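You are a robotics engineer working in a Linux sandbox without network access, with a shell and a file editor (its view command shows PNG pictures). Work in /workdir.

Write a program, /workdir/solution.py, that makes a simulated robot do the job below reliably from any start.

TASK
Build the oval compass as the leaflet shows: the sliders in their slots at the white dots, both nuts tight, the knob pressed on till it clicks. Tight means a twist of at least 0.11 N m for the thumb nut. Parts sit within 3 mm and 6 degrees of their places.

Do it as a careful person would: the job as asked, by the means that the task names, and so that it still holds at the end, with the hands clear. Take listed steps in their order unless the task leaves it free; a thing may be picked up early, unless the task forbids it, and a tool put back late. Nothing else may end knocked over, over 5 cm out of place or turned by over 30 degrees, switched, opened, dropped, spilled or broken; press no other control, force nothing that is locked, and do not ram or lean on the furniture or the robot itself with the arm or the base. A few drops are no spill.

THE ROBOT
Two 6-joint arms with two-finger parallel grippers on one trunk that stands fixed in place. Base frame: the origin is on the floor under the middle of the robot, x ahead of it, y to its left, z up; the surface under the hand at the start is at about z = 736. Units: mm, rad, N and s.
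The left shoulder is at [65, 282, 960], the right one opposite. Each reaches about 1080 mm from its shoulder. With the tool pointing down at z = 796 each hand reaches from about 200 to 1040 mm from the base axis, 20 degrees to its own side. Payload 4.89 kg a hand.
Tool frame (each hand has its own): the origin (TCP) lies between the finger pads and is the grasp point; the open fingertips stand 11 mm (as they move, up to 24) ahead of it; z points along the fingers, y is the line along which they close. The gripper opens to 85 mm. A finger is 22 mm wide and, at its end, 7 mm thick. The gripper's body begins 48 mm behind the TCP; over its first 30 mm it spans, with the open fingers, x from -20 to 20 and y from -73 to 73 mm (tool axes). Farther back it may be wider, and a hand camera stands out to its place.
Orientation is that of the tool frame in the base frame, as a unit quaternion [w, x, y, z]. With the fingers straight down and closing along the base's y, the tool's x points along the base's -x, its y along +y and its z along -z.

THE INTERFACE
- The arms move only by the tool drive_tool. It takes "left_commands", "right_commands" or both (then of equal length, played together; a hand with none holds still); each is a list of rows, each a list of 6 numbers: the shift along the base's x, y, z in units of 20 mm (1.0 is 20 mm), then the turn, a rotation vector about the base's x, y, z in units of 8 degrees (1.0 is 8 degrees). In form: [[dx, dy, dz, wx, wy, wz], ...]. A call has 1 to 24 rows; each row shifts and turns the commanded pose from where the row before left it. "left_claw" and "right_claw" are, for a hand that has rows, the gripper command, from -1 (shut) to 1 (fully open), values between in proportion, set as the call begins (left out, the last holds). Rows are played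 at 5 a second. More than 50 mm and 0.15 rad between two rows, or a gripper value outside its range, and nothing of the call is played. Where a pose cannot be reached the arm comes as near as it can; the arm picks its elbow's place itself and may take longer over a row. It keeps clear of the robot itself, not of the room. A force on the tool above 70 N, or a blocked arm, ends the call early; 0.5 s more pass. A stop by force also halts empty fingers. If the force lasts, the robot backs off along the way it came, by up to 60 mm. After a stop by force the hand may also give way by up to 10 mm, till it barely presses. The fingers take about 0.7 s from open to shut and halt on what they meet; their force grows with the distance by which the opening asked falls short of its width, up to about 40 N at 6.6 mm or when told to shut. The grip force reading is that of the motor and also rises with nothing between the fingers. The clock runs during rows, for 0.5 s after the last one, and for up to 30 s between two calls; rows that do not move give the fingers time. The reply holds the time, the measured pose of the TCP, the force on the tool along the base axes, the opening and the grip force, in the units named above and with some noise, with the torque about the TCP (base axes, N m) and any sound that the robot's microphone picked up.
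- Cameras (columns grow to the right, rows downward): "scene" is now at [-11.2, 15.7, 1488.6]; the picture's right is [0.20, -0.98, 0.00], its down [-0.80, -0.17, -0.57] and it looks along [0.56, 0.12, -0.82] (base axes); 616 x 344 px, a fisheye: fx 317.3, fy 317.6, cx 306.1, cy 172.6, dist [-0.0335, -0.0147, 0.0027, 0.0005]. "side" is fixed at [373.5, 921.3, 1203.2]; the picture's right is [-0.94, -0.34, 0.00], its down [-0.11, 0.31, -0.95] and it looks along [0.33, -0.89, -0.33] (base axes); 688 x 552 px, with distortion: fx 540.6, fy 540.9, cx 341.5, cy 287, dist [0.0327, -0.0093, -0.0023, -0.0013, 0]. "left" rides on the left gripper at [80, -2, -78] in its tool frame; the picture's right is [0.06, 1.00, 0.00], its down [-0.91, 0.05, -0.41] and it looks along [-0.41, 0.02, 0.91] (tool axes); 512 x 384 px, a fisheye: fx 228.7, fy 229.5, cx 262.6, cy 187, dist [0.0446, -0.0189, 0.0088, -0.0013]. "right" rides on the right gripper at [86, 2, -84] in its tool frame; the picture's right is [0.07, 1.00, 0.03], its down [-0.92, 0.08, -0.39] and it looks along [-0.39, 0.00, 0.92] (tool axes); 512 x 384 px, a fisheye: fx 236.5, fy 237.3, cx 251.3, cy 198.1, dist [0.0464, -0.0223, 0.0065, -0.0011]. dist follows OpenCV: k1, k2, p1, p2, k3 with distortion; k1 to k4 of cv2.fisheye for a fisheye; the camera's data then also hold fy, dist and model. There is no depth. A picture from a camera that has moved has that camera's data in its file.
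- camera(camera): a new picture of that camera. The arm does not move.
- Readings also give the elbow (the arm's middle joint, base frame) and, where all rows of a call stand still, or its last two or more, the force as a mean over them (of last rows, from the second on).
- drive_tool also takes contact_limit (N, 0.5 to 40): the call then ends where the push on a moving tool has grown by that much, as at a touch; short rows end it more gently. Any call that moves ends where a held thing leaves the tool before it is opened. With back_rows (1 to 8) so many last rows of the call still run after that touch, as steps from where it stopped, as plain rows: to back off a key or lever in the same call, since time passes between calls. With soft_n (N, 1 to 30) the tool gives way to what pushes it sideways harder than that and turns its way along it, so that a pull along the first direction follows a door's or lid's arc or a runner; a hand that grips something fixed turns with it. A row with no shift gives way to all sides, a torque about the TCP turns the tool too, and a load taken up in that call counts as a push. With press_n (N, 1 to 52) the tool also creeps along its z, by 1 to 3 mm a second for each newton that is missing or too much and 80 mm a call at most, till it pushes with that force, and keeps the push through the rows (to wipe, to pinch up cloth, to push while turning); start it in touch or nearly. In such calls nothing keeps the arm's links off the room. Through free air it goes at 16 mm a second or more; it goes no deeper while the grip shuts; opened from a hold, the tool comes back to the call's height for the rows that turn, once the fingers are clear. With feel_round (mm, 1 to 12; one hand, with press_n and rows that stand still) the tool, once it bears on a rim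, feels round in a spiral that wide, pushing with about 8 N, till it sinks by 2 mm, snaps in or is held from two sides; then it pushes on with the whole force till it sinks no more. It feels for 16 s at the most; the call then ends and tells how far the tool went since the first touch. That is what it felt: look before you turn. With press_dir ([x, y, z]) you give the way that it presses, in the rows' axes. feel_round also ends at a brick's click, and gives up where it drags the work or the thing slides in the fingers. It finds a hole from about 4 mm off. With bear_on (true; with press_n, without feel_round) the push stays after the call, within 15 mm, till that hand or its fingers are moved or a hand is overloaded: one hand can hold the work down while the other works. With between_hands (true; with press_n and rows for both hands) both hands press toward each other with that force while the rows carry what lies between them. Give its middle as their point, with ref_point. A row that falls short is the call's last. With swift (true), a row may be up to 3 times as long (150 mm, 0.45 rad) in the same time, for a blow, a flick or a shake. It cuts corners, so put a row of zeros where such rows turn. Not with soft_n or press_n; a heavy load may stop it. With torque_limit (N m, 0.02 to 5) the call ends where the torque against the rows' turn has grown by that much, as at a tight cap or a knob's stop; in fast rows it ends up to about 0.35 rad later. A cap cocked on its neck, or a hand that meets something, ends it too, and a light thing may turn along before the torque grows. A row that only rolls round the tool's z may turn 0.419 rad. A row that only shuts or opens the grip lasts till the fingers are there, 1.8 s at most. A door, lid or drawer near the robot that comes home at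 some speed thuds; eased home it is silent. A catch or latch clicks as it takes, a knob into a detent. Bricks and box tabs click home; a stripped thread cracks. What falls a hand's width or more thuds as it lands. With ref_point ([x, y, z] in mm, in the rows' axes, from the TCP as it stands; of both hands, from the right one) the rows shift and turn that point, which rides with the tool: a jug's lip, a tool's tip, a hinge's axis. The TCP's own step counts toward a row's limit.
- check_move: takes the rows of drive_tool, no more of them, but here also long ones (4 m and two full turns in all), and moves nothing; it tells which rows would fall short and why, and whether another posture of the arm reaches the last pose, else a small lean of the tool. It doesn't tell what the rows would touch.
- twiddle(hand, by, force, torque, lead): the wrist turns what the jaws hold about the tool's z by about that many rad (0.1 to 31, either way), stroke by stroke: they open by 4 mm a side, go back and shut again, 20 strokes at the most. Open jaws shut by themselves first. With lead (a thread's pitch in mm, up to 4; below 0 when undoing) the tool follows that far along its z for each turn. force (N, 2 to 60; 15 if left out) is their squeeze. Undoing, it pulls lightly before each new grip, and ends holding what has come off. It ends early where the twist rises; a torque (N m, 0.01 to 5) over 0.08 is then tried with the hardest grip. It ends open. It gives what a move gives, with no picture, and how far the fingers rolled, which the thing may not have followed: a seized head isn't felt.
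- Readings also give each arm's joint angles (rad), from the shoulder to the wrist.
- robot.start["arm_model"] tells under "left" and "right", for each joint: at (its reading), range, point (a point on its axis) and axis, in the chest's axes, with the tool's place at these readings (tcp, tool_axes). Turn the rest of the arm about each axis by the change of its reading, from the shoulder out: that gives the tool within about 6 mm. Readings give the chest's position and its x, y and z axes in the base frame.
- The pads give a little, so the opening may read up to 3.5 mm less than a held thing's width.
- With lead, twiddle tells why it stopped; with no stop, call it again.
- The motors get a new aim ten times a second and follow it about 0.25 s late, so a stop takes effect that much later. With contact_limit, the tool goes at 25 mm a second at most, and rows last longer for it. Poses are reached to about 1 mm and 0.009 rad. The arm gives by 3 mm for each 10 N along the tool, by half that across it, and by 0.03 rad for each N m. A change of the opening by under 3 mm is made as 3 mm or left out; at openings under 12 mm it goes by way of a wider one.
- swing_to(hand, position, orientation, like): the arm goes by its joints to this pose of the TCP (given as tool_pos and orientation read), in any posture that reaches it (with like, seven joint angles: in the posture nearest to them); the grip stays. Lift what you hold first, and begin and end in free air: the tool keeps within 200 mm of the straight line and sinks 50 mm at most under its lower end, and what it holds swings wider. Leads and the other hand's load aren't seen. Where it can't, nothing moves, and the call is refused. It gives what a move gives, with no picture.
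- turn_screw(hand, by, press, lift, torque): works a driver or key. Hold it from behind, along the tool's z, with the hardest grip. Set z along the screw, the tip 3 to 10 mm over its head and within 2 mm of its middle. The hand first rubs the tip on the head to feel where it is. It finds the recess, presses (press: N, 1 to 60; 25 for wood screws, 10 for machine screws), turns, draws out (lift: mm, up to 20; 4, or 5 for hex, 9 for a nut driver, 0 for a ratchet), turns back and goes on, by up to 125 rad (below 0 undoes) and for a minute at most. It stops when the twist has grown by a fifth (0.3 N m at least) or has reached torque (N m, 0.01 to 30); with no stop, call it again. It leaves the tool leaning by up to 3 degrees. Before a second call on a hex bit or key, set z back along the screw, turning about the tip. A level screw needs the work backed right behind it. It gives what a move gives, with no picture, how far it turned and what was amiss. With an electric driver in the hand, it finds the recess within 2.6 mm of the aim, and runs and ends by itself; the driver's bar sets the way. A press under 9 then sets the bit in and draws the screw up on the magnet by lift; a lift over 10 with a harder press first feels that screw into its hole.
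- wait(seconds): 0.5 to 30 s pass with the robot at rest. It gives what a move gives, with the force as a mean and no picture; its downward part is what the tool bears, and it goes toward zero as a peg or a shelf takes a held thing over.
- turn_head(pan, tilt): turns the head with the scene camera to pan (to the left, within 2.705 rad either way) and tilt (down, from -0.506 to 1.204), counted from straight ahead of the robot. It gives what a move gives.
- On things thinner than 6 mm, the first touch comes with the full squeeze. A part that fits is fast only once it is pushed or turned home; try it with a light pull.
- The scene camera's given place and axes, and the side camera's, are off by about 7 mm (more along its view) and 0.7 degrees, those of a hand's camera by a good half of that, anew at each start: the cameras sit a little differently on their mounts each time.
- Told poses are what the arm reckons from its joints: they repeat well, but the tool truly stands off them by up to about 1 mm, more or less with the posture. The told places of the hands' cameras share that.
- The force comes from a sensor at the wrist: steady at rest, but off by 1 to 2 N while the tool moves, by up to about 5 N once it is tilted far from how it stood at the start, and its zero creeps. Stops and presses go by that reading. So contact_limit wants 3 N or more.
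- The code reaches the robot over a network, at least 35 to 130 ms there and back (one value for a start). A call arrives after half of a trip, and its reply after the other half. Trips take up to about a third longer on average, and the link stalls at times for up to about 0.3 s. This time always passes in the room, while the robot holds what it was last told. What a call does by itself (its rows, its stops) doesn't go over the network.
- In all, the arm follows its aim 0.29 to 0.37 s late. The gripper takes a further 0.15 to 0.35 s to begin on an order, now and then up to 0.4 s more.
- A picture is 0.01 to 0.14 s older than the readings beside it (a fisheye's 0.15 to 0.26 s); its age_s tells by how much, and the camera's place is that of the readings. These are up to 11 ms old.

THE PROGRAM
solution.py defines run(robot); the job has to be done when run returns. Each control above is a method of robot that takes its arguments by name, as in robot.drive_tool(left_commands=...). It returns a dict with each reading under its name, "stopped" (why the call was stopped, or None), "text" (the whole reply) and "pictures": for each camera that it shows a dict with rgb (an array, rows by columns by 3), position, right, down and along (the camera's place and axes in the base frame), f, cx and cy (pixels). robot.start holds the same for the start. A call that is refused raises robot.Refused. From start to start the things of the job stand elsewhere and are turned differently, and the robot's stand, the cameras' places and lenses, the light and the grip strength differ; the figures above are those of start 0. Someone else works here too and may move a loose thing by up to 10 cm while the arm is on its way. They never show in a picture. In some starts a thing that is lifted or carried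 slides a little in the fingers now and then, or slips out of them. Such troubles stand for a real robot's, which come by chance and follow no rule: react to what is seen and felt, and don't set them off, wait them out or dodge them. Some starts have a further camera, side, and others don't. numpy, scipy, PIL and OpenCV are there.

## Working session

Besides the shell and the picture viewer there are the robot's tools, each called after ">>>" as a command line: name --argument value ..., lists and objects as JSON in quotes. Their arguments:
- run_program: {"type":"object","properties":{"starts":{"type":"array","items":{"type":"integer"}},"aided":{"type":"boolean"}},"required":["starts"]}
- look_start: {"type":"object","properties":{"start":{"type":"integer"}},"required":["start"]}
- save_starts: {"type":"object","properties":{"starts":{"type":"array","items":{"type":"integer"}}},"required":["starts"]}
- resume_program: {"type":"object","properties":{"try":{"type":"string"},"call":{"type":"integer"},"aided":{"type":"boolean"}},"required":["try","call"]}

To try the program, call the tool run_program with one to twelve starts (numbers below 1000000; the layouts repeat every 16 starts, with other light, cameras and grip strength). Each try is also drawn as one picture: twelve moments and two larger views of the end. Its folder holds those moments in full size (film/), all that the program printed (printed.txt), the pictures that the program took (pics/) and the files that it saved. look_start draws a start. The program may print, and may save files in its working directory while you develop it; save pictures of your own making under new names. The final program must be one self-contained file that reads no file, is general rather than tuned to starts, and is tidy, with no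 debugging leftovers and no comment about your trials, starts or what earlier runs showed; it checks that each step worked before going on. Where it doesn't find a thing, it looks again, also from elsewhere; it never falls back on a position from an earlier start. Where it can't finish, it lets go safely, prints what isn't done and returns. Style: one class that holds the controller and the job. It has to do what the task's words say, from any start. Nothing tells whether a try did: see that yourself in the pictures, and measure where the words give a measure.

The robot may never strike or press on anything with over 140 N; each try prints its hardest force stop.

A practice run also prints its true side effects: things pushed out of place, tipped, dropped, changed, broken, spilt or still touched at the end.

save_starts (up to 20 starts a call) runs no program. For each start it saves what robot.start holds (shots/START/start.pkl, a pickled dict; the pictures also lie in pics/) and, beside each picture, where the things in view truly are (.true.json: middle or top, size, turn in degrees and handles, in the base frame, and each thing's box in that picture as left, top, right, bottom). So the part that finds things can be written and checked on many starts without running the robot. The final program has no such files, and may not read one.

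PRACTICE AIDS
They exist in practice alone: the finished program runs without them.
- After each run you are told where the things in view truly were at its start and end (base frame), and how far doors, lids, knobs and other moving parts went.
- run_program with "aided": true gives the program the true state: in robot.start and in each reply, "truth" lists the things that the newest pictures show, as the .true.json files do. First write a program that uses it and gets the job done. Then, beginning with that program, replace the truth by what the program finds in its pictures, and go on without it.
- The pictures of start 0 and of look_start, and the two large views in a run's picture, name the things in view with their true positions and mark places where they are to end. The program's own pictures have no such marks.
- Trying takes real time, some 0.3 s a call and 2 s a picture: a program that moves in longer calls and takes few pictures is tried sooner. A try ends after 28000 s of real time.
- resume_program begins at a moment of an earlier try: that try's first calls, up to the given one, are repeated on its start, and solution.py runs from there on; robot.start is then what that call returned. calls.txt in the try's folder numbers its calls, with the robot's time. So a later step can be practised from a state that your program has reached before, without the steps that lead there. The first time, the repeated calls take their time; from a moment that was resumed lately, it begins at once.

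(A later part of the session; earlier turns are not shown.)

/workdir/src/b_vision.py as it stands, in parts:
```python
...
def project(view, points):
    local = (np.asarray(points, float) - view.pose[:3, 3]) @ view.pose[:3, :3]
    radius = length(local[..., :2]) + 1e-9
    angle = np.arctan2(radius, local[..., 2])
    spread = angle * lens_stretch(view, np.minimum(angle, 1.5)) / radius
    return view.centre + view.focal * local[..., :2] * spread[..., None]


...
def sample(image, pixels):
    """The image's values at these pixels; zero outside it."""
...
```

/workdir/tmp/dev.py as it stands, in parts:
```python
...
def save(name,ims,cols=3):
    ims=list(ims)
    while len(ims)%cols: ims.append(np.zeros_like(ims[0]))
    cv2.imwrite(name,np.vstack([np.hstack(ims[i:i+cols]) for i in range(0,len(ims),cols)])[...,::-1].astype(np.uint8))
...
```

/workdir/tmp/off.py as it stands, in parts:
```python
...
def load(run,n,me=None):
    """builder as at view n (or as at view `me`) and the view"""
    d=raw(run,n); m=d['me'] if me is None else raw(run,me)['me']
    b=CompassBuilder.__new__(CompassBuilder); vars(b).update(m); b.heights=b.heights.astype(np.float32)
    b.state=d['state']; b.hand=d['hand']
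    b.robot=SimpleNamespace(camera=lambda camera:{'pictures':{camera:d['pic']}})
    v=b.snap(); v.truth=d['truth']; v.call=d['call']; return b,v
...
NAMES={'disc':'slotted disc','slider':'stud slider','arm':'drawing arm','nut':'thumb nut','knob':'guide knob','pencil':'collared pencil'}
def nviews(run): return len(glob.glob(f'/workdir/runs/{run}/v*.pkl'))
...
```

View /workdir/tmp/a.png

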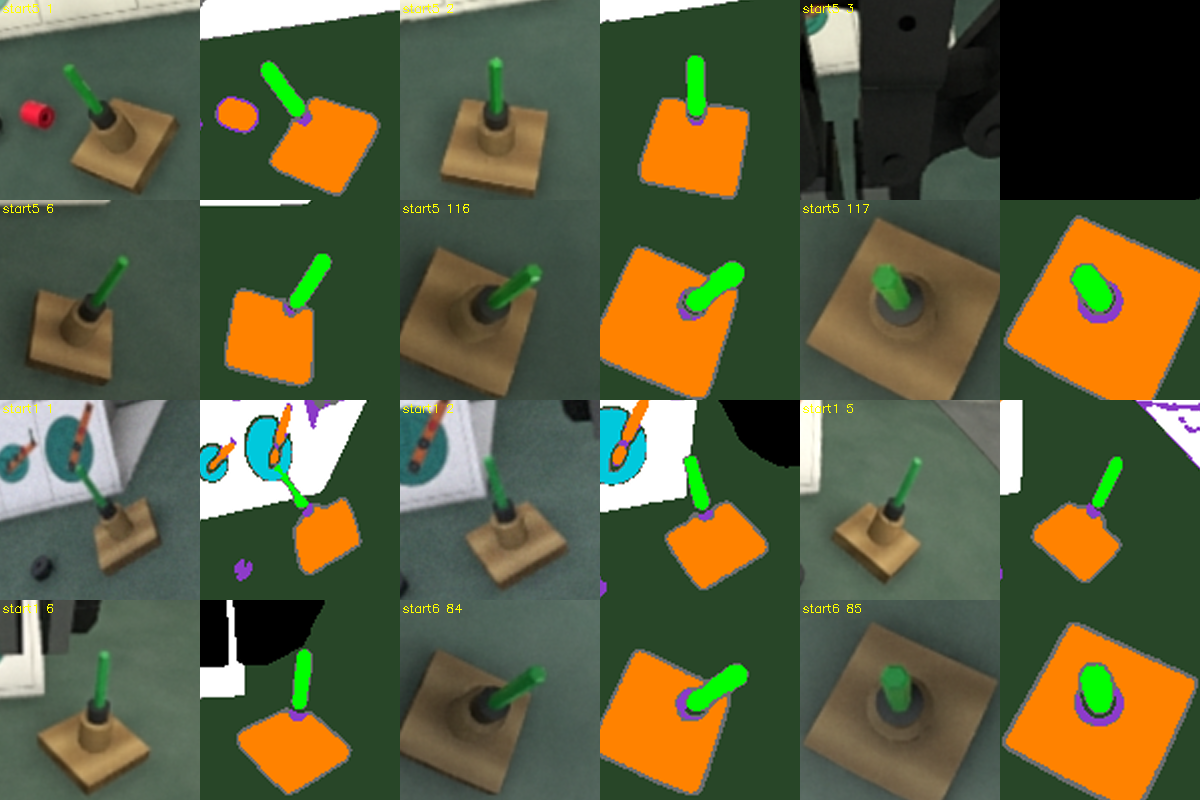

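```bash
cd /workdir && python - <<'EOF'
exec(open('tmp/off.py').read())
for run in ['021_start%d'%i for i in range(8)]+['020_start8','019_start14']:
    st={'knob':[],'arm':[],'wood':[],'cap':[]}
    for n in range(8):
        b,v=load(run,n,17)
        for k,name in (('knob','guide knob'),('arm','drawing arm'),('wood','arm rest'),('cap','stem cap')):
            for t in v.truth:
                if t['name']==name:
                    px=project(v,np.array(t['centre'])-(b.table[v.hand]+3*(k=='arm'))*Z)
                    if sample(v.clear,px)>0.9: st[k].append(sample(v.tint,px)[:2]-b.table_tint[v.hand][:2])
    print(run,{k:np.median(a,0).round(2).tolist() and str(np.median(a,0).round(2)) for k,a in st.items() if a})
ims=[]
for s in (3,5,6):
    run=f'021_start{s}'; b,v=load(run,nviews(run)-1)
    print([(t['name'][-5:],t['centre'][2],t['tilt'],t['foot_top_z']) for t in v.truth if t['name'] in NAMES.values()],round(b.table[v.hand],1),round(b.scale,3))
    ims.append(v.rgb[::-1,::-1])
print([t for t in load('021_start0',5)[1].truth if t['name']=='stem cap'][:1])
save('tmp/a.png',ims)
EOF
tmp/lg 021_start3 343 360 "fit |snap|sight|align|see_" | cut -c1-140
```

```text
021_start0 {'knob': '[1.4  0.35]', 'arm': '[ 0.54 -0.49]', 'wood': '[ 0.37 -0.31]', 'cap': '[ 1.28 -0.07]'}
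021_start1 {'knob': '[1.26 0.15]', 'arm': '[ 0.63 -0.43]', 'wood': '[ 0.3  -0.26]', 'cap': '[ 0.82 -0.07]'}
021_start2 {'knob': '[ 1.13 -0.12]', 'arm': '[ 0.73 -0.53]', 'wood': '[ 0.29 -0.15]', 'cap': '[ 1.47 -0.2 ]'}
021_start3 {'knob': '[1.49 0.21]', 'arm': '[ 0.74 -0.88]', 'wood': '[ 0.37 -0.19]', 'cap': '[1.73 0.2 ]'}
021_start4 {'knob': '[1.09 0.18]', 'arm': '[ 0.62 -0.83]', 'wood': '[ 0.32 -0.26]', 'cap': '[1.15 0.02]'}
021_start5 {'knob': '[1.47 0.4 ]', 'arm': '[ 0.69 -0.72]', 'wood': '[ 0.32 -0.32]', 'cap': '[1.56 0.04]'}
021_start6 {'knob': '[1.15 0.04]', 'arm': '[ 0.6  -0.59]', 'wood': '[ 0.35 -0.27]', 'cap': '[1.33 0.01]'}
021_start7 {'knob': '[ 1.27 -0.02]', 'arm': '[ 0.58 -0.35]', 'wood': '[ 0.38 -0.22]', 'cap': '[1.22 0.17]'}
020_start8 {'knob': '[1.37 0.29]', 'arm': '[ 0.79 -0.24]', 'wood': '[ 0.39 -0.21]', 'cap': '[ 1.4  -0.12]'}
019_start14 {'knob': '[ 1.12 -0.3 ]', 'arm': '[ 0.75 -0.59]', 'wood': '[ 0.36 -0.24]', 'cap': '[1.48 0.21]'}
[(' disc', 755.0, 0, [747.0, 763.0]), ('lider', 769.0, 0, [755.0, 782.0]), ('lider', 769.0, 0, [755.0, 782.0]), ('g arm', 771.0, 1, [762.0, 780.0]), ('encil', 784.0, 1, [747.0, 821.0]), ('b nut', 776.0, 0, [769.0, 783.0]), ('b nut', 776.0, 0, [769.0, 783.0]), (' knob', 780.0, 1, [768.0, 792.0])] 747.6 0.963
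[(' disc', 747.0, 0, [740.0, 755.0]), ('lider', 761.0, 0, [747.0, 775.0]), ('lider', 761.0, 0, [747.0, 775.0]), ('g arm', 764.0, 1, [755.0, 773.0]), ('encil', 777.0, 1, [740.0, 815.0]), ('b nut', 769.0, 0, [762.0, 776.0]), ('b nut', 769.0, 0, [762.0, 776.0]), (' knob', 773.0, 1, [761.0, 785.0])] 740.0 0.98
[(' disc', 755.0, 0, [746.0, 763.0]), ('lider', 770.0, 0, [755.0, 785.0]), ('lider', 770.0, 0, [755.0, 785.0]), ('g arm', 773.0, 1, [763.0, 783.0]), ('encil', 787.0, 1, [746.0, 828.0]), ('b nut', 778.0, 0, [771.0, 786.0]), ('b nut', 778.0, 0, [771.0, 786.0]), (' knob', 783.0, 1, [770.0, 796.0])] 746.7 1.069
[{'name': 'stem cap', 'centre': [763.0, 478.0, 762.0], 'size': [8.0, 8.0, 18.0], 'yaw': -87.0, 'tilt': 0, 'foot_top_z': [753.0, 771.0]}]
345 678 drive 13 c4 <[759.5 10.9 55.] h-164.3 t179.8> F [-0.6, 0.2, 2.2] M -0.02 gap 17.3 TOUCH
345 678 probe (<[759.1 10.4 51.2] h-164.2 t180.0>, 1.50) -> 3.88 
345 678 insert (<[759.1 10.4 54.2] h-164.2 t180.0>, 10.59) -> None 
350 688 drive 12 0 {} <[759.5 10.8 83.4] h-157.9 t179.8> F [-0.6, 0.0, 0.5] M -0.01 gap 0.0 
354 696 drive 10 c4 <[759.5 10.5 69.] h-157.7 t179.8> F [-0.5, -0.2, 1.8] M -0.02 gap 0.0 TOUCH
354 696 probe (<[758.9 10.5 65.] h-157.8 t180.0>, 1.50) -> 4.11 
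355 698 drive 6 None {'press_n': 20} <[760.7 10.8 67.] h-157.7 t179.6> F [-2.0, -2.0, 20.0] M -0.01 gap 0.0 snap
359 704 true_up () -> v64 
359 704 fit_knob () -> None 
```

View /workdir/tmp/a.png

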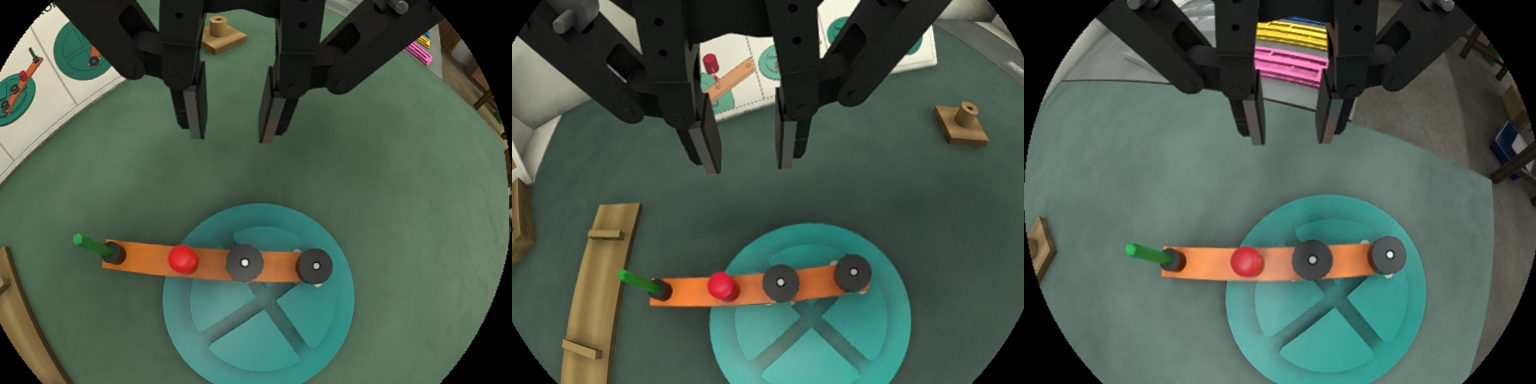

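```bash
cd /workdir && cat mk.sh && wc -l src/* && cat src/a_geometry.py
```

```text
#!/bin/bash
cd /workdir
if [ "$1" = final ]; then cat src/[a-y]_*.py > solution.py; else cat src/[a-z]_*.py > solution.py; fi
python -c "import ast;ast.parse(open('/workdir/solution.py').read())" && python -c "import runpy;runpy.run_path('/workdir/solution.py')" && wc -l solution.py
  265 src/a_geometry.py
  219 src/b_vision.py
  209 src/c_search.py
  809 src/d_job.py
   67 src/z_debug.py
 1569 total
"""Builds the oval compass: disc, two sliders, drawing arm, two nuts, knob and pencil.

Lengths are in mm and poses are 4 x 4 matrices. The parts' shapes are given for a kit of
scale 1; the scale of the kit at hand is measured on the disc's white dots.
"""
import itertools
from operator import itemgetter
from types import SimpleNamespace

import cv2
import numpy as np
from numpy.linalg import inv
from scipy import ndimage
from scipy.optimize import least_squares
from scipy.spatial import cKDTree
from scipy.spatial.transform import Rotation

HANDS = ("left", "right")
SIDE = {"left": 1.0, "right": -1.0}
X, Y, Z = np.eye(3)
DOWN = np.diag([-1.0, 1.0, -1.0, 1.0])
first = itemgetter(0)


# ---------------------------------------------------------------- geometry

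def shift(*offset):
    pose = np.eye(4)
    pose[:3, 3] = np.hstack(offset)
    return pose


def spin(rotation_vector):
    pose = np.eye(4)
    pose[:3, :3] = cv2.Rodrigues(np.asarray(rotation_vector, float))[0]
    return pose


def turn(axis, degrees):
    return spin(axis * np.radians(degrees))


def raised(pose, height):
    return shift(0, 0, height) @ pose


def resized(pose, scale):
    return shift(pose[:3, 3] * (scale - 1)) @ pose


def carry(pose, points):
    return np.asarray(points, float) @ pose[:3, :3].T + pose[:3, 3]


def length(vectors):
    return np.linalg.norm(vectors, axis=-1)


def unit(vectors):
    return vectors / (length(vectors)[..., None] + 1e-12)


def wrap(degrees, period=360.0):
    return (degrees + period / 2) % period - period / 2


def heading(vector):
    return np.degrees(np.arctan2(vector[1], vector[0]))


def angle_between(u, v):
    return np.degrees(np.arccos(np.clip(np.sum(unit(u) * unit(v), axis=-1), -1, 1)))


def level(pose):
    """The pose with its place and heading kept and its lean taken out."""
    return shift(pose[:3, 3]) @ turn(Z, heading(pose[:3, 0]))


def circle(radius, z, x=0.0, count=32):
    angles = np.arange(count) * 2 * np.pi / count
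    return np.c_[x + radius * np.cos(angles), radius * np.sin(angles), np.full(count, z)]


def turned(*profile, x=0.0):
    """A convex body of revolution, from (radius, height) pairs."""
    return np.vstack([circle(radius, z, x) for radius, z in profile])


def block(quarter, low, high):
    """A convex prism, from the corners of one quarter of its outline."""
    return np.array([(sx * x, sy * y, z) for x, y in quarter
                     for sx in (-1, 1) for sy in (-1, 1) for z in (low, high)], float)


# ---------------------------------------------------------------- the kit

DISC_RADIUS, PLATFORM_RADIUS, SLOT_FLOOR, DISC_TOP, SLOT_ENTRY = 78.0, 55.5, 8.0, 16.0, 71.5
DOTS = np.array([(-14, -40, DISC_TOP), (14, -40, DISC_TOP),
                 (30, -14, DISC_TOP), (30, 14, DISC_TOP)])
NECK_TOP, STUD_TOP, ARM_TOP, PIN_TOP = 8.5, 28.5, 6.0, 17.0
NUT_TOP, KNOB_TOP, COLLAR_FOOT, PENCIL_IN_HOLDER = 14.0, 24.0, 21.0, 14.5
STUD_HOLES, PIN, PENCIL_HOLE = (-72.5, -22.5), 17.5, 72.5
THREAD_LENGTH, THREAD_PITCH = 6.0, 1.0

# Places on the disc. A slider's x points out of its slot.
SLIDER_SEATS = (shift(0, -40, SLOT_FLOOR) @ turn(Z, -90), shift(30, 0, SLOT_FLOOR))


def swung(degrees):
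    """The arm's pose on the disc when it is swung by this much from where the leaflet has it."""
    bearing = heading((30, 40)) - degrees
    return (shift(0, -50 * np.sin(np.radians(bearing)), SLOT_FLOOR + NECK_TOP) @ turn(Z, bearing)
            @ shift(-STUD_HOLES[0], 0, 0))


ARM_SEAT = swung(0)

# Each part is a union of convex bodies; its origin is the middle of its underside.
BODIES = {
    "disc": [np.vstack([circle(DISC_RADIUS, z, count=96) for z in (2, SLOT_FLOOR)]),
             turned((PLATFORM_RADIUS, SLOT_FLOOR), (PLATFORM_RADIUS, DISC_TOP))],
    "slider": [block([(14, 6), (10, 8)], 0, 4.2), block([(14, 2.6), (10, 4.6)], 4.2, NECK_TOP),
               turned((3, NECK_TOP), (3, 27), (1.9, STUD_TOP))],
    "arm": [block([(84.5, 11)], 0, ARM_TOP), turned((3, ARM_TOP), (3, 15.5), (1.8, PIN_TOP), x=PIN)],
    "nut": [turned((7, 0), (7, 4.5)), turned((12.3, 4.5), (12.3, NUT_TOP))],
    "knob": [turned((9, 0), (9, 21), (5.5, KNOB_TOP))],
    "pencil": [turned((3.5, 33), (3.5, 76)), turned((7.6, COLLAR_FOOT), (7.6, 33)),
               turned((0.3, 0), (3.5, 12), (3.5, COLLAR_FOOT))],
}
# How many of its bodies make a part's coloured outline, and that outline's area at least and most.
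OUTLINED = {"disc": 1, "slider": 3, "arm": 2, "nut": 2, "knob": 1, "pencil": 2}
AREA = {"slider": (140, 800), "arm": (1200, 6000), "nut": (170, 900), "knob": (140, 750),
        "pencil": (110, 1100)}
# The kind that a part is most easily taken for, and how much brighter than the table it looks.
RIVAL = {"slider": "nut", "nut": "slider", "pencil": "nut"}
SHINE = {"slider": (0.3, 9), "nut": (-9, 0.1)}
# Rims of the holes that show dark.
HOLES = {
    "arm": [circle(3.4, ARM_TOP, x) for x in STUD_HOLES] + [circle(3.9, ARM_TOP, PENCIL_HOLE)],
    "nut": [circle(3.2, NUT_TOP)],
}
# The ways in which a part can rest, the upright one first.
RESTS = {
    "disc": [np.eye(4)],
    "slider": [np.eye(4), shift(0, 0, 8.7) @ turn(X, 102), shift(0, 0, 14) @ turn(Y, 90)],
    "arm": [np.eye(4)],
    "nut": [np.eye(4), shift(0, 0, 12.4) @ turn(Y, 90), shift(0, 0, NUT_TOP) @ turn(Y, 180)],
    "knob": [np.eye(4), shift(0, 0, 9) @ turn(Y, 90), shift(0, 0, KNOB_TOP) @ turn(Y, 180)],
    "pencil": [shift(0, 0, PENCIL_IN_HOLDER), shift(0, 0, 10) @ turn(Y, 94)],
}
# The turn about its own z after which a part counts as the same.
SYMMETRY = {"disc": 360, "slider": 180, "arm": 360, "nut": 15, "knob": 15, "pencil": 15}


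def shape(kind, scale):
    """The bodies that make a part's outline."""
    return [body * scale for body in BODIES[kind][:OUTLINED[kind]]]


def middle_of(kind):
    corners = np.vstack(shape(kind, 1))
    return (corners.min(0) + corners.max(0)) / 2


def hold(point, angles, width, depth, floor=-np.inf, cost=0.0, play=12.0):
    """Ways to hold a part: the jaws open by `play` more than its `width` and close on `point`,
    with their tips up to `depth` beyond it and no lower on the part than `floor`."""
    return [SimpleNamespace(point=np.array(point, float), angle=angle, width=width, depth=depth,
                            floor=floor, cost=cost, play=play) for angle in angles]


HOLDS = {
    "disc": sum((hold(carry(turn(Z, angle), (0, 31.5, DISC_TOP)), (angle, angle + 180), 50.5, 5.5,
                      floor=9.5, play=5.5) for angle in (0, 90, 180, 270)), []),
    "slider": (hold((0, 0, 19), (0, 180), 6, 7.5, floor=5.5)
               + hold((0, 0, 19), (90, 270), 6, 7.5, floor=9, cost=12)),
    "arm": sum((hold((x, 0, ARM_TOP), (0, 180), 22, 5, floor=1, cost=abs(x + 10) / 8)
                for x in range(-70, 71, 15)), []),
    "nut": hold((0, 0, 9), (0, 180), 24.6, 4),
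    "knob": hold((0, 0, 14), (0, 180), 18, 6),
    "pencil": hold((0, 0, 45), (0, 180), 7, 9, floor=34),
}


# ---------------------------------------------------------------- the robot's build

TABLE_GUESS = 738.0
LEFT_SHOULDER = np.array([60.0, 420.0, 960.0 - TABLE_GUESS])
HAND_LENGTH, WRIST_OFFSET, WRIST_LINK, ARM_REACH, ROLL_REACH = 242.0, 134.0, 100.0, 797.0, 2.85


def tip_length(gap):
    """How far the fingertips stand ahead of the TCP at this opening."""
    return float(np.interp(gap, (0, 12, 25, 40, 60, 85), (24.2, 24.5, 24.0, 22.6, 18.9, 11.2)))


def gripper_bodies(gap):
    """Fingers, linkages and palm as convex bodies in the tool frame."""
    inner, tip = gap / 2, tip_length(gap)
    finger = [(11, inner, tip), (11, inner + 7.5, tip), (11, inner + 14, tip - 8),
              (11, inner, tip - 38), (12, inner + 18, tip - 38)]
    linkage = [(14, inner, tip - 38), (14, inner + 22, tip - 38), (14, inner + 42, tip - 50),
               (20, inner, tip - 50), (20, min(inner + 55, 75), -55), (20, 0, -55)]
    bodies = [np.array([(sx * x, sy * y, z) for x, y, z in body for sx in (-1, 0, 1)], float)
              for body in (finger, linkage) for sy in (-1, 1)]
    return bodies + [np.vstack([block([(20, 45)], -78, -48), block([(30, 60)], -80, -70)])]


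def hand_points(gap):
    """Points that span the gripper, its camera and the wrist, in the tool frame."""
    camera = [(x, y, z) for x in (65, 87, 108) for y in (-22, 0, 22) for z in (-68, -108)]
    wrist = [circle(radius, z, count=10) for radius, z in ((42, -85), (45, -150), (60, -242))]
    return np.vstack(gripper_bodies(gap) + wrist + [camera])


def wrist_axes(hand, places, aheads):
    """For tools at these places that point these ways: the tool's x and y at zero roll, the end
    of the forearm as seen from the shoulder, and the normal of the plane that the arm bends in."""
    wrist = places - HAND_LENGTH * aheads - LEFT_SHOULDER * (1, SIDE[hand], 1)
    offset = np.arcsin(WRIST_OFFSET / np.maximum(length(wrist[..., :2]), WRIST_OFFSET))
    bearing = np.arctan2(wrist[..., 1], wrist[..., 0]) + SIDE[hand] * offset
    normal = np.stack([-np.sin(bearing), np.cos(bearing), 0 * bearing], -1)
    x = unit(np.cross(normal, aheads))
    return x, np.cross(aheads, x), wrist + WRIST_LINK * x + SIDE[hand] * WRIST_OFFSET * normal, normal


def roll_of(hand, poses):
    x, y, _, _ = wrist_axes(hand, poses[..., :3, 3], poses[..., :3, 2])
    return np.arctan2(np.sum(poses[..., :3, 0] * y, -1), np.sum(poses[..., :3, 0] * x, -1))


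def in_reach(hand, poses, headroom=40.0):
    """Whether the arm takes these tool poses with ease and with its wrist well over the table."""
    aheads = poses[..., :3, 2]
    _, _, forearm, normal = wrist_axes(hand, poses[..., :3, 3], aheads)
    return ((length(forearm + headroom * Z) < ARM_REACH) & (length(forearm[..., :2]) > 280)
            & (forearm[..., 2] + LEFT_SHOULDER[2] > 140) & (np.abs(roll_of(hand, poses)) < ROLL_REACH)
            & (np.abs(np.sum(aheads * normal, -1)) < 0.8) & (aheads[..., 2] < -0.3))


def way(hand, start, end, count):
    """Poses on a straight way between two, on which the wrist's roll stays within its range."""
    shares = np.linspace(0, 1, count + 1)[:, None]
    places, aheads = (start[:3, i] + shares * (end[:3, i] - start[:3, i]) for i in (3, 2))
    rolls = roll_of(hand, start) * (1 - shares) + roll_of(hand, end) * shares
    x, y, _, _ = wrist_axes(hand, places, unit(aheads))
    x = x * np.cos(rolls) + y * np.sin(rolls)
    poses = np.tile(np.eye(4), (count + 1, 1, 1))
    poses[:, :3] = np.stack([x, np.cross(unit(aheads), x), unit(aheads), places], -1)
    return poses


def rows_between(hand, start, end, step):
    """The rows of drive_tool that lead from one pose to another, `step` mm at most in each."""
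    count = max(1, int(np.ceil(length(end[:3, 3] - start[:3, 3]) / step)))
    while True:
        poses = way(hand, start, end, count)
        turns = Rotation.from_matrix(poses[1:, :3, :3] @ poses[:-1, :3, :3].transpose(0, 2, 1))
        if turns.magnitude().max() < 0.145:
            shifts = np.diff(poses[:, :3, 3], axis=0)
            return np.c_[shifts / 20, turns.as_rotvec(degrees=True) / 8].tolist()
        count += 1
```

```bash
cd /workdir && cat src/b_vision.py
```

```text
# ---------------------------------------------------------------- pictures

def read_picture(picture):
    """A view: the picture's colours, its lens and the camera's pose as it is told."""
    u, _, vt = np.linalg.svd(np.array([picture[k] for k in ("right", "down", "along")], float).T)
    told = shift(picture["position"])
    told[:3, :3] = u @ vt
    rgb = np.asarray(picture["rgb"], np.float32)
    logs = np.log(cv2.GaussianBlur(rgb, (0, 0), 0.7) + 10)
    tint = np.dstack([logs[..., 0] - logs[..., 1], logs[..., 2] - logs[..., 1], logs.mean(2)])
    return SimpleNamespace(
        rgb=rgb, tint=tint, told=told, pose=told, dist=np.asarray(picture["dist"], float)[:4],
        focal=np.array([picture["f"], picture.get("fy", picture["f"])]),
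        centre=np.array([picture["cx"], picture["cy"]]))


def lens_stretch(view, angle):
    return np.polyval(np.r_[view.dist[::-1], 1], angle ** 2)


def project(view, points):
    local = (np.asarray(points, float) - view.pose[:3, 3]) @ view.pose[:3, :3]
    radius = length(local[..., :2]) + 1e-9
    angle = np.arctan2(radius, local[..., 2])
    spread = angle * lens_stretch(view, np.minimum(angle, 1.5)) / radius
    return view.centre + view.focal * local[..., :2] * spread[..., None]


def sight(view, pixels):
    """The directions, in the base frame, in which these pixels look."""
    flat = (np.asarray(pixels, float) - view.centre) / view.focal
    angle = bent = length(flat)
    for _ in range(5):
        angle = bent / lens_stretch(view, angle)
    local = np.concatenate([unit(flat) * np.sin(angle)[..., None], np.cos(angle)[..., None]], -1)
    return local @ view.pose[:3, :3].T


def at_height(view, pixels, z):
    rays, eye = sight(view, pixels), view.pose[:3, 3]
    return eye + rays * ((z - eye[2]) / np.minimum(rays[..., 2], -0.05))[..., None]


def sample(image, pixels):
    """The image's values at these pixels; zero outside it."""
    pixels = np.asarray(pixels, np.float32)
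    count = pixels.size // 2
    rows = np.resize(pixels, (count // 512 + 1, 512, 2))
    values = cv2.remap(np.asarray(image, np.float32), rows, None, cv2.INTER_LINEAR)
    return values.reshape((-1,) + image.shape[2:])[:count].reshape(pixels.shape[:-1] + image.shape[2:])


def grow(mask, pixels):
    """The mask widened by so many pixels, or narrowed where the number is negative."""
    kernel = cv2.getStructuringElement(cv2.MORPH_ELLIPSE, (2 * abs(pixels) + 1,) * 2)
    return (cv2.dilate if pixels > 0 else cv2.erode)(mask.astype(np.uint8), kernel) > 0


def patches(mask, least):
    """The pixels (column, row) of each connected patch of at least this size."""
    count, labels, stats, _ = cv2.connectedComponentsWithStats(mask.astype(np.uint8))
    return [np.argwhere(labels[y:y + h, x:x + w] == i)[:, ::-1] + (x, y)
            for i, (x, y, w, h, area) in enumerate(stats) if i > 0 and area >= least]


def flatten(view, points, towards):
    """A projection about the line of sight to `towards` in which straight lines stay straight."""
    ahead = unit(towards - view.pose[:3, 3])
    across = unit(np.cross(view.pose[:3, 1], ahead))
    local = (points - view.pose[:3, 3]) @ np.array([across, np.cross(ahead, across), ahead]).T
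    return local[:, :2] / np.maximum(local[:, 2:], 1.0)


def rim(view, body):
    """The corners of a convex body that lie on its outline, in order."""
    flat = flatten(view, body, body.mean(0)).astype(np.float32)
    return body[cv2.convexHull(flat * 1000, returnPoints=False)[:, 0]]


def along_loop(corners, spacing):
    """Evenly spaced points of a closed polygon, and its direction at each."""
    closed = np.vstack([corners, corners[:1]])
    steps = np.diff(closed, axis=0)
    way = np.r_[0, np.cumsum(length(steps))]
    marks = np.linspace(0, way[-1], max(int(way[-1] / spacing), 8), endpoint=False) + 1e-3
    side = np.searchsorted(way, marks) - 1
    return closed[side] + unit(steps[side]) * (marks - way[side])[:, None], unit(steps[side])


def draw(view, bodies):
    """The mask of the pixels that these convex bodies cover."""
    mask = np.zeros(view.rgb.shape[:2], np.uint8)
    for body in bodies:
        loop = project(view, along_loop(rim(view, body), 1.5)[0])
        loop += 0.4 * unit(loop.mean(0) - loop)
        cv2.fillPoly(mask, [np.round(loop * 8).astype(np.int32)], 1, shift=3)
    return mask > 0


def sort_colours(view, table_tint):
    """Sorts the view's pixels by how their colour differs from the table's. A kind of part gets
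    several masks, since sheen and shade change its look."""
    red, blue = (view.tint[..., i] - table_tint[i] for i in (0, 1))
    calm_red, calm_blue = (cv2.GaussianBlur(c, (0, 0), 0.9) for c in (red, blue))
    like_table = (np.abs(calm_red + 0.03) < 0.13) & (np.abs(calm_blue) < 0.12) & view.clear
    light = view.tint[..., 2]
    usual = np.median(light[like_table]) if like_table.any() else table_tint[2]
    weight, total = (cv2.blur(cv2.blur(like_table * c, (41, 41)), (41, 41))
                     for c in (np.ones_like(light), light))
    shine = light - (total + 0.02 * usual) / (weight + 0.02)
    grey = (red > -0.1) & (red < 0.45) & (blue > -0.08) & (blue < 0.4) & (red - blue < 0.33)
    green = (red < -0.12) & (blue < 0.45 * red) & (red + blue < -0.35)
    neutral = grey & ((shine < -0.6) | (shine > 0.28) | (calm_red + calm_blue > 0.15))
    warmth = np.where(grey, 0, red - np.minimum(blue, 0) * 0.3)
    view.shine = shine
    view.table = like_table & (shine < 0.28) & (shine > -0.6)
    view.teal = (red < -0.25) & ~green & view.clear
    view.masks = {"slider": [neutral & (shine > least) for least in (0.08, -0.3)],
                  "nut": [neutral & (shine < most) for most in (0.5, 0.08)],
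                  "pencil": [green | neutral & (shine < 0.08), green],
                  "arm": [warmth > least for least in (0.3, 0.6, 0.9)],
                  "knob": [warmth > 0.3] + [red > least for least in (0.6, 0.9)]}


def outline(view, bodies, holes, spacing):
    """Points on the outline of a union of convex bodies and on the rims of its holes, with their
    pixels, the outward normals in the picture and which of them belong to a hole."""
    middle = np.vstack(bodies).mean(0)
    rims = [rim(view, body) for body in bodies]
    found = []
    for i, corners in enumerate(rims + holes):
        is_hole = i >= len(rims)
        points, ways = along_loop(corners, 0.8 if is_hole else spacing)
        pixels = project(view, points)
        normals = unit(project(view, points + 0.1 * ways) - pixels)[:, ::-1] * (1, -1)
        normals *= np.sign(np.sum(normals * (pixels - pixels.mean(0)))) * (-1 if is_hole else 1)
        shows = np.ones(len(points), bool)
        flat = flatten(view, points, middle)
        for other in ([] if is_hole else rims[:i] + rims[i + 1:]):
            fence = flatten(view, other, middle)
            out = unit(np.roll(fence, -1, 0) - fence)[:, ::-1] * (1, -1)
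            out *= np.sign(np.sum(out * (fence - fence.mean(0))))
            shows &= (flat @ out.T - np.sum(fence * out, 1)).max(1) > 0.001
        found.append([a[shows] for a in (points, pixels, normals, np.full(len(points), is_hole))])
    return [np.concatenate(column) for column in zip(*found)]


def find_edges(view, pixels, normals, is_hole, inside, clear, reach):
    """How far along each normal the part's true edge lies, and whether one was found there.
    The part's colours are learnt from the pixels `inside`, the background's from around them."""
    weights = np.array([1.0, 1.0, 0.45], np.float32)
    steps = np.arange(-reach - 2.5, reach + 2.75, 0.5)
    lines = pixels[:, None] + normals[:, None] * steps[:, None]
    tints = sample(view.tint, lines)
    distances = []
    for region in (grow(inside, -1), grow(inside, reach + 7) & ~grow(inside, 2)):
        colours = view.tint[region & clear] * weights
        if len(colours) < 12:
            return np.zeros(len(pixels)), np.zeros(len(pixels), bool)
        colours = colours[np.linspace(0, len(colours) - 1, 300).astype(int)]
        distances.append(cKDTree(colours).query(tints * weights, [10])[0][..., 0] ** 3 + 1e-9)
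    likeness = distances[1] / (distances[0] + distances[1])
    likeness[is_hole] = 1.5 * tints[is_hole, :, 2]
    sums = np.cumsum(likeness, 1)
    fall = (sums[:, 4:-6] - sums[:, :-10] - sums[:, 9:-1] + sums[:, 5:-5]) / 4
    best = np.argmax(fall - 0.15 * np.abs(steps[5:-5]) / reach, 1)
    offsets = steps[5:-5][best]
    found = fall[np.arange(len(best)), best] > 0.35
    fine = np.linspace(-2, 2, 9)
    for _ in range(2):
        lines = pixels[:, None] + normals[:, None] * (offsets[:, None] + fine)[..., None]
        colours = sample(view.rgb, lines)
        colours = colours + 2 * (colours @ (0.3, 0.59, 0.11))[..., None]
        change = colours[:, 0] - colours[:, -1]
        share = np.einsum("nkc,nc->nk", colours - colours[:, -1:], change)
        share /= np.sum(change ** 2, 1)[:, None] + 1
        offsets = offsets + np.clip(0.5 * (share.sum(1) - 0.5) - 2, -0.8, 0.8)
    return offsets, found & (sample(clear, lines).min(1) > 0.9)


def fit_pose(views, bodies, pose, slack, holes=(), hidden=(), reaches=(7, 4, 2, 2), pivot=None):
    """Moves a pose till the bodies' outline lies on the edges in the views.

    `slack` tells how far it may plausibly be off, along (mm) and about (degrees) the axes of
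    `pivot`. What the `hidden` bodies cover is left out. Returns the pose and the share of the
    visible outline that has an edge on it."""
    pivot = shift(carry(pose, np.vstack(bodies).mean(0))) if pivot is None else pivot
    slack = np.r_[slack[:3], np.radians(slack[3:])] + 1e-6
    spacing = max(0.8, np.ptp(np.vstack(bodies), axis=0).max() / 70)
    clear = [view.clear & ~grow(draw(view, hidden), 3) for view in views]
    moved, match = np.zeros(6), 0.0
    for reach in reaches:
        placed, rims = [carry(pose, b) for b in bodies], [carry(pose, h) for h in holes]
        slopes, errors, visible = [], [], 0
        for view, open_pixels in zip(views, clear):
            facing = unit(view.pose[:3, 3] - pose[:3, 3]) @ pose[:3, 2] > 0.4 and reach <= 4
            points, pixels, normals, is_hole = outline(view, placed, rims if facing else [], spacing)
            offsets, found = find_edges(view, pixels, normals, is_hole, draw(view, placed),
                                        open_pixels, reach)
            visible += np.sum(found | (sample(grow(open_pixels, -3), pixels) > 0.5))
            axes = pivot[:3, :3].T
            motions = [a + 0 * points for a in axes] + [np.cross(a, points - pivot[:3, 3]) for a in axes]
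            slope = np.sum((project(view, points + 1e-4 * np.array(motions)) - pixels) * normals, 2)
            slopes.append(slope.T[found] / 1e-4)
            errors.append(offsets[found])
        slopes, errors = np.vstack(slopes), np.concatenate(errors)
        if len(errors) < 12:
            return pose, 0.0
        step = np.zeros(6)
        for width in np.geomspace(reach, 0.25 * reach, 6):
            weight = 0.5 / (1 + ((errors - slopes @ step) / width) ** 2) ** 2
            step = np.linalg.solve(slopes.T @ (slopes * weight[:, None]) + np.diag(slack ** -2),
                                   slopes.T @ (errors * weight) - moved / slack ** 2)
        moved += step
        pose = pivot @ shift(step[:3]) @ spin(step[3:]) @ inv(pivot) @ pose
        match = np.sum(np.abs(errors - slopes @ step) < 1.0) / visible
    return pose, match
```

```bash
cd /workdir && cat src/c_search.py
```

```text
# ---------------------------------------------------------------- finding things

def overlap(view, bodies, patch):
    """How well the bodies' outline covers a patch of pixels once their middles coincide (from 0
    to 1), and by how many pixels it has to shift for that."""
    corners = [project(view, body) for body in bodies]
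    origin = np.vstack(corners).min(0) - 2
    width, height = np.minimum(np.vstack(corners).max(0) - origin + 3, 600).astype(int)
    canvas = np.zeros((height, width), np.uint8)
    for points in corners:
        points = points - origin + 0.4 * unit(points.mean(0) - points)
        cv2.fillConvexPoly(canvas, cv2.convexHull(np.round(points * 8).astype(np.int32)), 1, shift=3)
    moments = cv2.moments(canvas)
    offset = patch.mean(0) - origin - np.array([moments["m10"], moments["m01"]]) / moments["m00"]
    cells = np.clip(np.round(patch - origin - offset).astype(int), 0, (width - 1, height - 1))
    shared = canvas[cells[:, 1], cells[:, 0]].sum(dtype=float)
    return shared / (moments["m00"] + len(patch) - shared), offset


def guess_poses(view, patch, kind, scale):
    """For each way in which a part of this kind can rest: how well it explains the patch, and in
    what pose. The best comes first."""
    bodies, middle = shape(kind, scale), middle_of(kind) * scale
    bearing = heading(np.linalg.eigh(np.cov(at_height(view, patch, 8)[:, :2].T))[1][:, 1])
    shine = np.median(view.shine[patch[:, 1], patch[:, 0]])
    doubt = 0.4 * abs(shine - np.clip(shine, *SHINE.get(kind, (-9, 9))))
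    guesses = []
    for rest in (resized(rest, scale) for rest in RESTS[kind]):
        height = carry(rest, middle)[2]
        spot = at_height(view, patch.mean(0), height)
        is_round = SYMMETRY[kind] < 90 and abs(rest[2, 2]) > 0.9
        poses = [shift(spot) @ turn(Z, bearing + angle) @ shift(-carry(rest, middle)) @ rest
                 for angle in range(0, 1 if is_round else 360, 15)]
        score, offset, pose = max(((*overlap(view, [carry(pose, body) for body in bodies], patch), pose)
                                   for pose in poses), key=first)
        guesses.append((score - doubt, shift(at_height(view, patch.mean(0) + offset, height) - spot) @ pose))
    return sorted(guesses, key=first, reverse=True)


def sightings(view, kind, scale, hidden=()):
    """The patches of the view that may be a part of this kind. Each has a score, the likeliest
    pose, the place of the part's middle in that pose, and other likely poses."""
    ground = np.maximum(view.table | view.teal, 0.5 * view.masks["arm"][0])
    shown = view.clear & ~grow(draw(view, hidden), 1)
    found = []
    for mask in view.masks[kind]:
        solid = grow(grow(grow(mask & shown, 1), -2), 1)
        for patch in patches(ndimage.binary_fill_holes(solid), 25):
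            distance = length(at_height(view, patch.mean(0), 8) - view.pose[:3, 3])
            if (not AREA[kind][0] < len(patch) * (distance / view.focal[0]) ** 2 < AREA[kind][1]
                    or sample(mask, patch).mean() < 0.6):
                continue
            guesses = guess_poses(view, patch, kind, scale)
            guesses = [guess for guess in guesses if in_zone(guess[1][:3, 3])]
            if not guesses or kind in RIVAL and (
                    guess_poses(view, patch, RIVAL[kind], scale)[0][0] > guesses[0][0] + 0.03):
                continue
            around = patch + 5 * unit(patch - patch.mean(0))
            around = around[cKDTree(patch).query(around)[0] > 2]
            score, pose = guesses[0]
            found.append(SimpleNamespace(
                score=score * min(1.0, 0.4 + sample(ground, around).mean()), pose=pose,
                place=carry(pose, middle_of(kind) * scale),
                guesses=[other for merit, other in guesses if merit > score - 0.2]))
    return found


def in_zone(places):
    """Whether these places lie on the part of the table that is the kit's."""
    return np.all((places[..., :2] > (330, -480)) & (places[..., :2] < (1170, 480)), axis=-1)


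def meeting_point(eyes, places):
    """The point nearest to the lines of sight from these eyes through these places."""
    across = [np.eye(3) - np.outer(ray, ray) for ray in unit(np.subtract(places, eyes))]
    pull = 1e-4 * np.eye(3)
    return np.linalg.solve(sum(across) + pull, sum(a @ e for a, e in zip(across, eyes)) + pull @ places[-1])


def sight_disc(view):
    """The likeliest teal circle of the disc's size: its middle, its scale and how much of it shows."""
    pixels = project(view, CELLS + SLOT_FLOOR * Z)
    teal, table = sample(view.teal, pixels), sample(view.table, pixels)
    spread = CELL * np.hypot(*np.mgrid[-22:23, -22:23])
    inner, ring = (np.float32(zone / zone.sum()) for zone in (spread < 74, np.abs(spread - 98) < 10))
    votes = cv2.filter2D(teal - 2 * table, -1, inner) + cv2.filter2D(0.3 * table - teal, -1, ring)
    centre = CELLS[np.unravel_index(votes.argmax(), votes.shape)]
    radii, spokes = np.arange(50, 105, 0.5), circle(1, 0, count=120)
    lines = project(view, centre + SLOT_FLOOR * Z + spokes[:, None] * radii[:, None])
    ends = (sample(view.teal, lines)[:, :-10] > 0.5) & (sample(view.table, lines)[:, 10:] > 0.5)
    edge = (centre + spokes * (ends * radii[:-10]).max(1)[:, None])[ends.any(1), :2]
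    if len(edge) < 25:
        return SimpleNamespace(score=0.0)
    fit = least_squares(lambda c: length(edge - c[:2]) - c[2], np.r_[centre[:2], DISC_RADIUS],
                        loss="cauchy")
    scale = fit.x[2] / DISC_RADIUS
    return SimpleNamespace(score=votes.max() * np.mean(np.abs(fit.fun) < 3) * (abs(scale - 1) < 0.18),
                           place=np.r_[fit.x[:2], 0], scale=scale)


def sight_dots(view, centre):
    """The pixels at the middles of the white dots that show whole on a disc at this place."""
    grey = view.rgb @ np.float32([0.3, 0.59, 0.11])
    dots = []
    for patch in patches(~view.teal, 8):
        if len(patch) > 400:
            continue
        flat = at_height(view, patch, DISC_TOP)[:, :2]
        radii = 2 * np.sqrt(np.abs(np.linalg.eigvalsh(np.cov(flat.T))))
        if radii[0] < 2 or radii[1] > 5.8 or not 22 < length(flat.mean(0) - centre[:2]) < 54:
            continue
        spot = np.zeros_like(view.teal)
        spot[patch[:, 1], patch[:, 0]] = True
        near, ring = grow(spot, 1), grow(spot, 3) & ~grow(spot, 1)
        low, high = np.median(grey[ring]), np.percentile(grey[spot], 80)
        if high > 1.1 * low and view.teal[ring].mean() > 0.9:
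            weights = np.clip(((grey[near] - low) / (high - low) - 0.2) / 0.6, 0, 1)
            dots.append(weights @ np.argwhere(near)[:, ::-1] / weights.sum())
    return np.reshape(dots, (-1, 2))


def fit_dots(pose, dots, scale):
    """The disc's pose, near this one, at which its dots lie at these places. It stays as it is
    where fewer than two of them fit."""
    places = np.r_[(dots - pose[:3, 3])[:, :2] @ (1, 1j), 0]
    pattern = np.r_[DOTS[:, :2] @ (scale, 1j * scale), 0]
    misses = np.abs(np.exp(1j * np.radians(np.arange(360)))[:, None, None] * pattern - places[:, None])
    best = misses[np.minimum(misses.min(2), 5).sum(1).argmin()]
    fits = best.min(1) < 2
    if fits.sum() < 3:
        return pose
    places, pattern = places[fits], pattern[best.argmin(1)][fits]
    angle = np.angle(np.sum((places - places.mean()) * (pattern - pattern.mean()).conj()))
    centre = places.mean() - np.exp(1j * angle) * pattern.mean()
    return shift(pose[:3, 3] + (centre.real, centre.imag, 0)) @ spin(angle * Z)


def fit_mount(views):
    """From views of the disc: how the camera truly sits against its told pose, where the dots are
    (in the frame of the told poses) and how many sightings of them agree with that."""
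    marks, seen = [], []
    for view in views:
        disc = sight_disc(view)
        for pixel in sight_dots(view, disc.place) if disc.score > 0.3 else ():
            place = at_height(view, pixel, DISC_TOP)
            same = [i for i, mark in enumerate(marks) if length(place - disc.place - mark[0]) < 10]
            if not same:
                marks.append((place - disc.place, carry(view.told @ inv(view.pose), place)))
            seen.append((inv(view.told), (same + [len(marks) - 1])[0], pixel))
    if len(seen) < 6:
        return np.eye(4), np.zeros((0, 3)), 0.0
    into_camera, which, pixels = (np.array(column) for column in zip(*seen))
    lens = SimpleNamespace(**vars(views[0]))
    guess = np.r_[np.zeros(6), np.ravel([mark[1] for mark in marks])]
    slack = np.r_[[5] * 3, [0.008] * 3, [50] * 3 * len(marks)]

    def misses(values):
        lens.pose = shift(values[:3]) @ spin(values[3:6])
        dots = np.c_[values[6:].reshape(-1, 3), np.ones(len(marks))][which]
        local = np.einsum("nij,nj->ni", into_camera, dots)[:, :3]
        return np.r_[(project(lens, local) - pixels).ravel(), 0.15 * (values - guess) / slack]

    fit = least_squares(misses, guess, x_scale=slack, loss="soft_l1", f_scale=0.5)
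    fit = least_squares(misses, fit.x, x_scale=slack, loss="cauchy", f_scale=0.3)
    good = length(misses(fit.x)[:pixels.size].reshape(-1, 2)) < 0.7
    sure = np.bincount(which[good], minlength=len(marks)) >= 4
    return lens.pose, fit.x[6:].reshape(-1, 3)[sure], good.mean()


# ---------------------------------------------------------------- room to move

CELL, MAP_CORNER = 5.0, np.array([250.0, -600.0])
CELLS = np.dstack([*(np.mgrid[:200, :240] * CELL + MAP_CORNER[:, None, None]), np.zeros((200, 240))])
LEVELS = np.float32([0, 6, 12, 18, 25, 33, 42, 52, 65, 80, 100, 125, 160])


def heights_seen(view, known):
    """How high things other than the `known` bodies can at most stand on each cell of the table:
    where a line of sight ends on the bare table, there is nothing on it."""
    bare = grow(grow(view.table | grow(draw(view, known), 4) & view.clear, 1), -3)
    free = sample(bare, project(view, CELLS + LEVELS[:, None, None, None] * Z)) > 0.5
    free[-1] = True
    return LEVELS[free.argmax(0)]


def with_bodies(heights, bodies):
    heights = heights.copy()
    for body in bodies:
        corners = np.round((body[:, :2] - MAP_CORNER)[:, ::-1] / CELL * 8).astype(np.int32)
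        covered = cv2.fillConvexPoly(np.zeros_like(heights), cv2.convexHull(corners), 1, shift=3)
        heights = np.maximum(heights, covered * np.float32(body[:, 2].max()))
    return heights


def depths_in(heights, margin, poses, points):
    """How deep each point, at each pose, lies under the top of what stands within the margin."""
    kernel = cv2.getStructuringElement(cv2.MORPH_ELLIPSE, (2 * int(margin / CELL) + 1,) * 2)
    places = points @ poses[:, :3, :3].transpose(0, 2, 1) + poses[:, None, :3, 3]
    cells = np.clip(np.round((places[..., :2] - MAP_CORNER) / CELL).astype(int), 0,
                    np.subtract(heights.shape, 1))
    return cv2.dilate(heights, kernel)[cells[..., 0], cells[..., 1]] - places[..., 2]


def crowding(heights, poses, points, margins=(0, 10, 20)):
    """A cost for each pose that grows the nearer its points come to what stands on the table."""
    return sum(weight * length(np.clip(depths_in(heights, margin, poses, points), 0, 15))
               for margin, weight in zip(margins, (1.0, 0.25, 0.08)))
```

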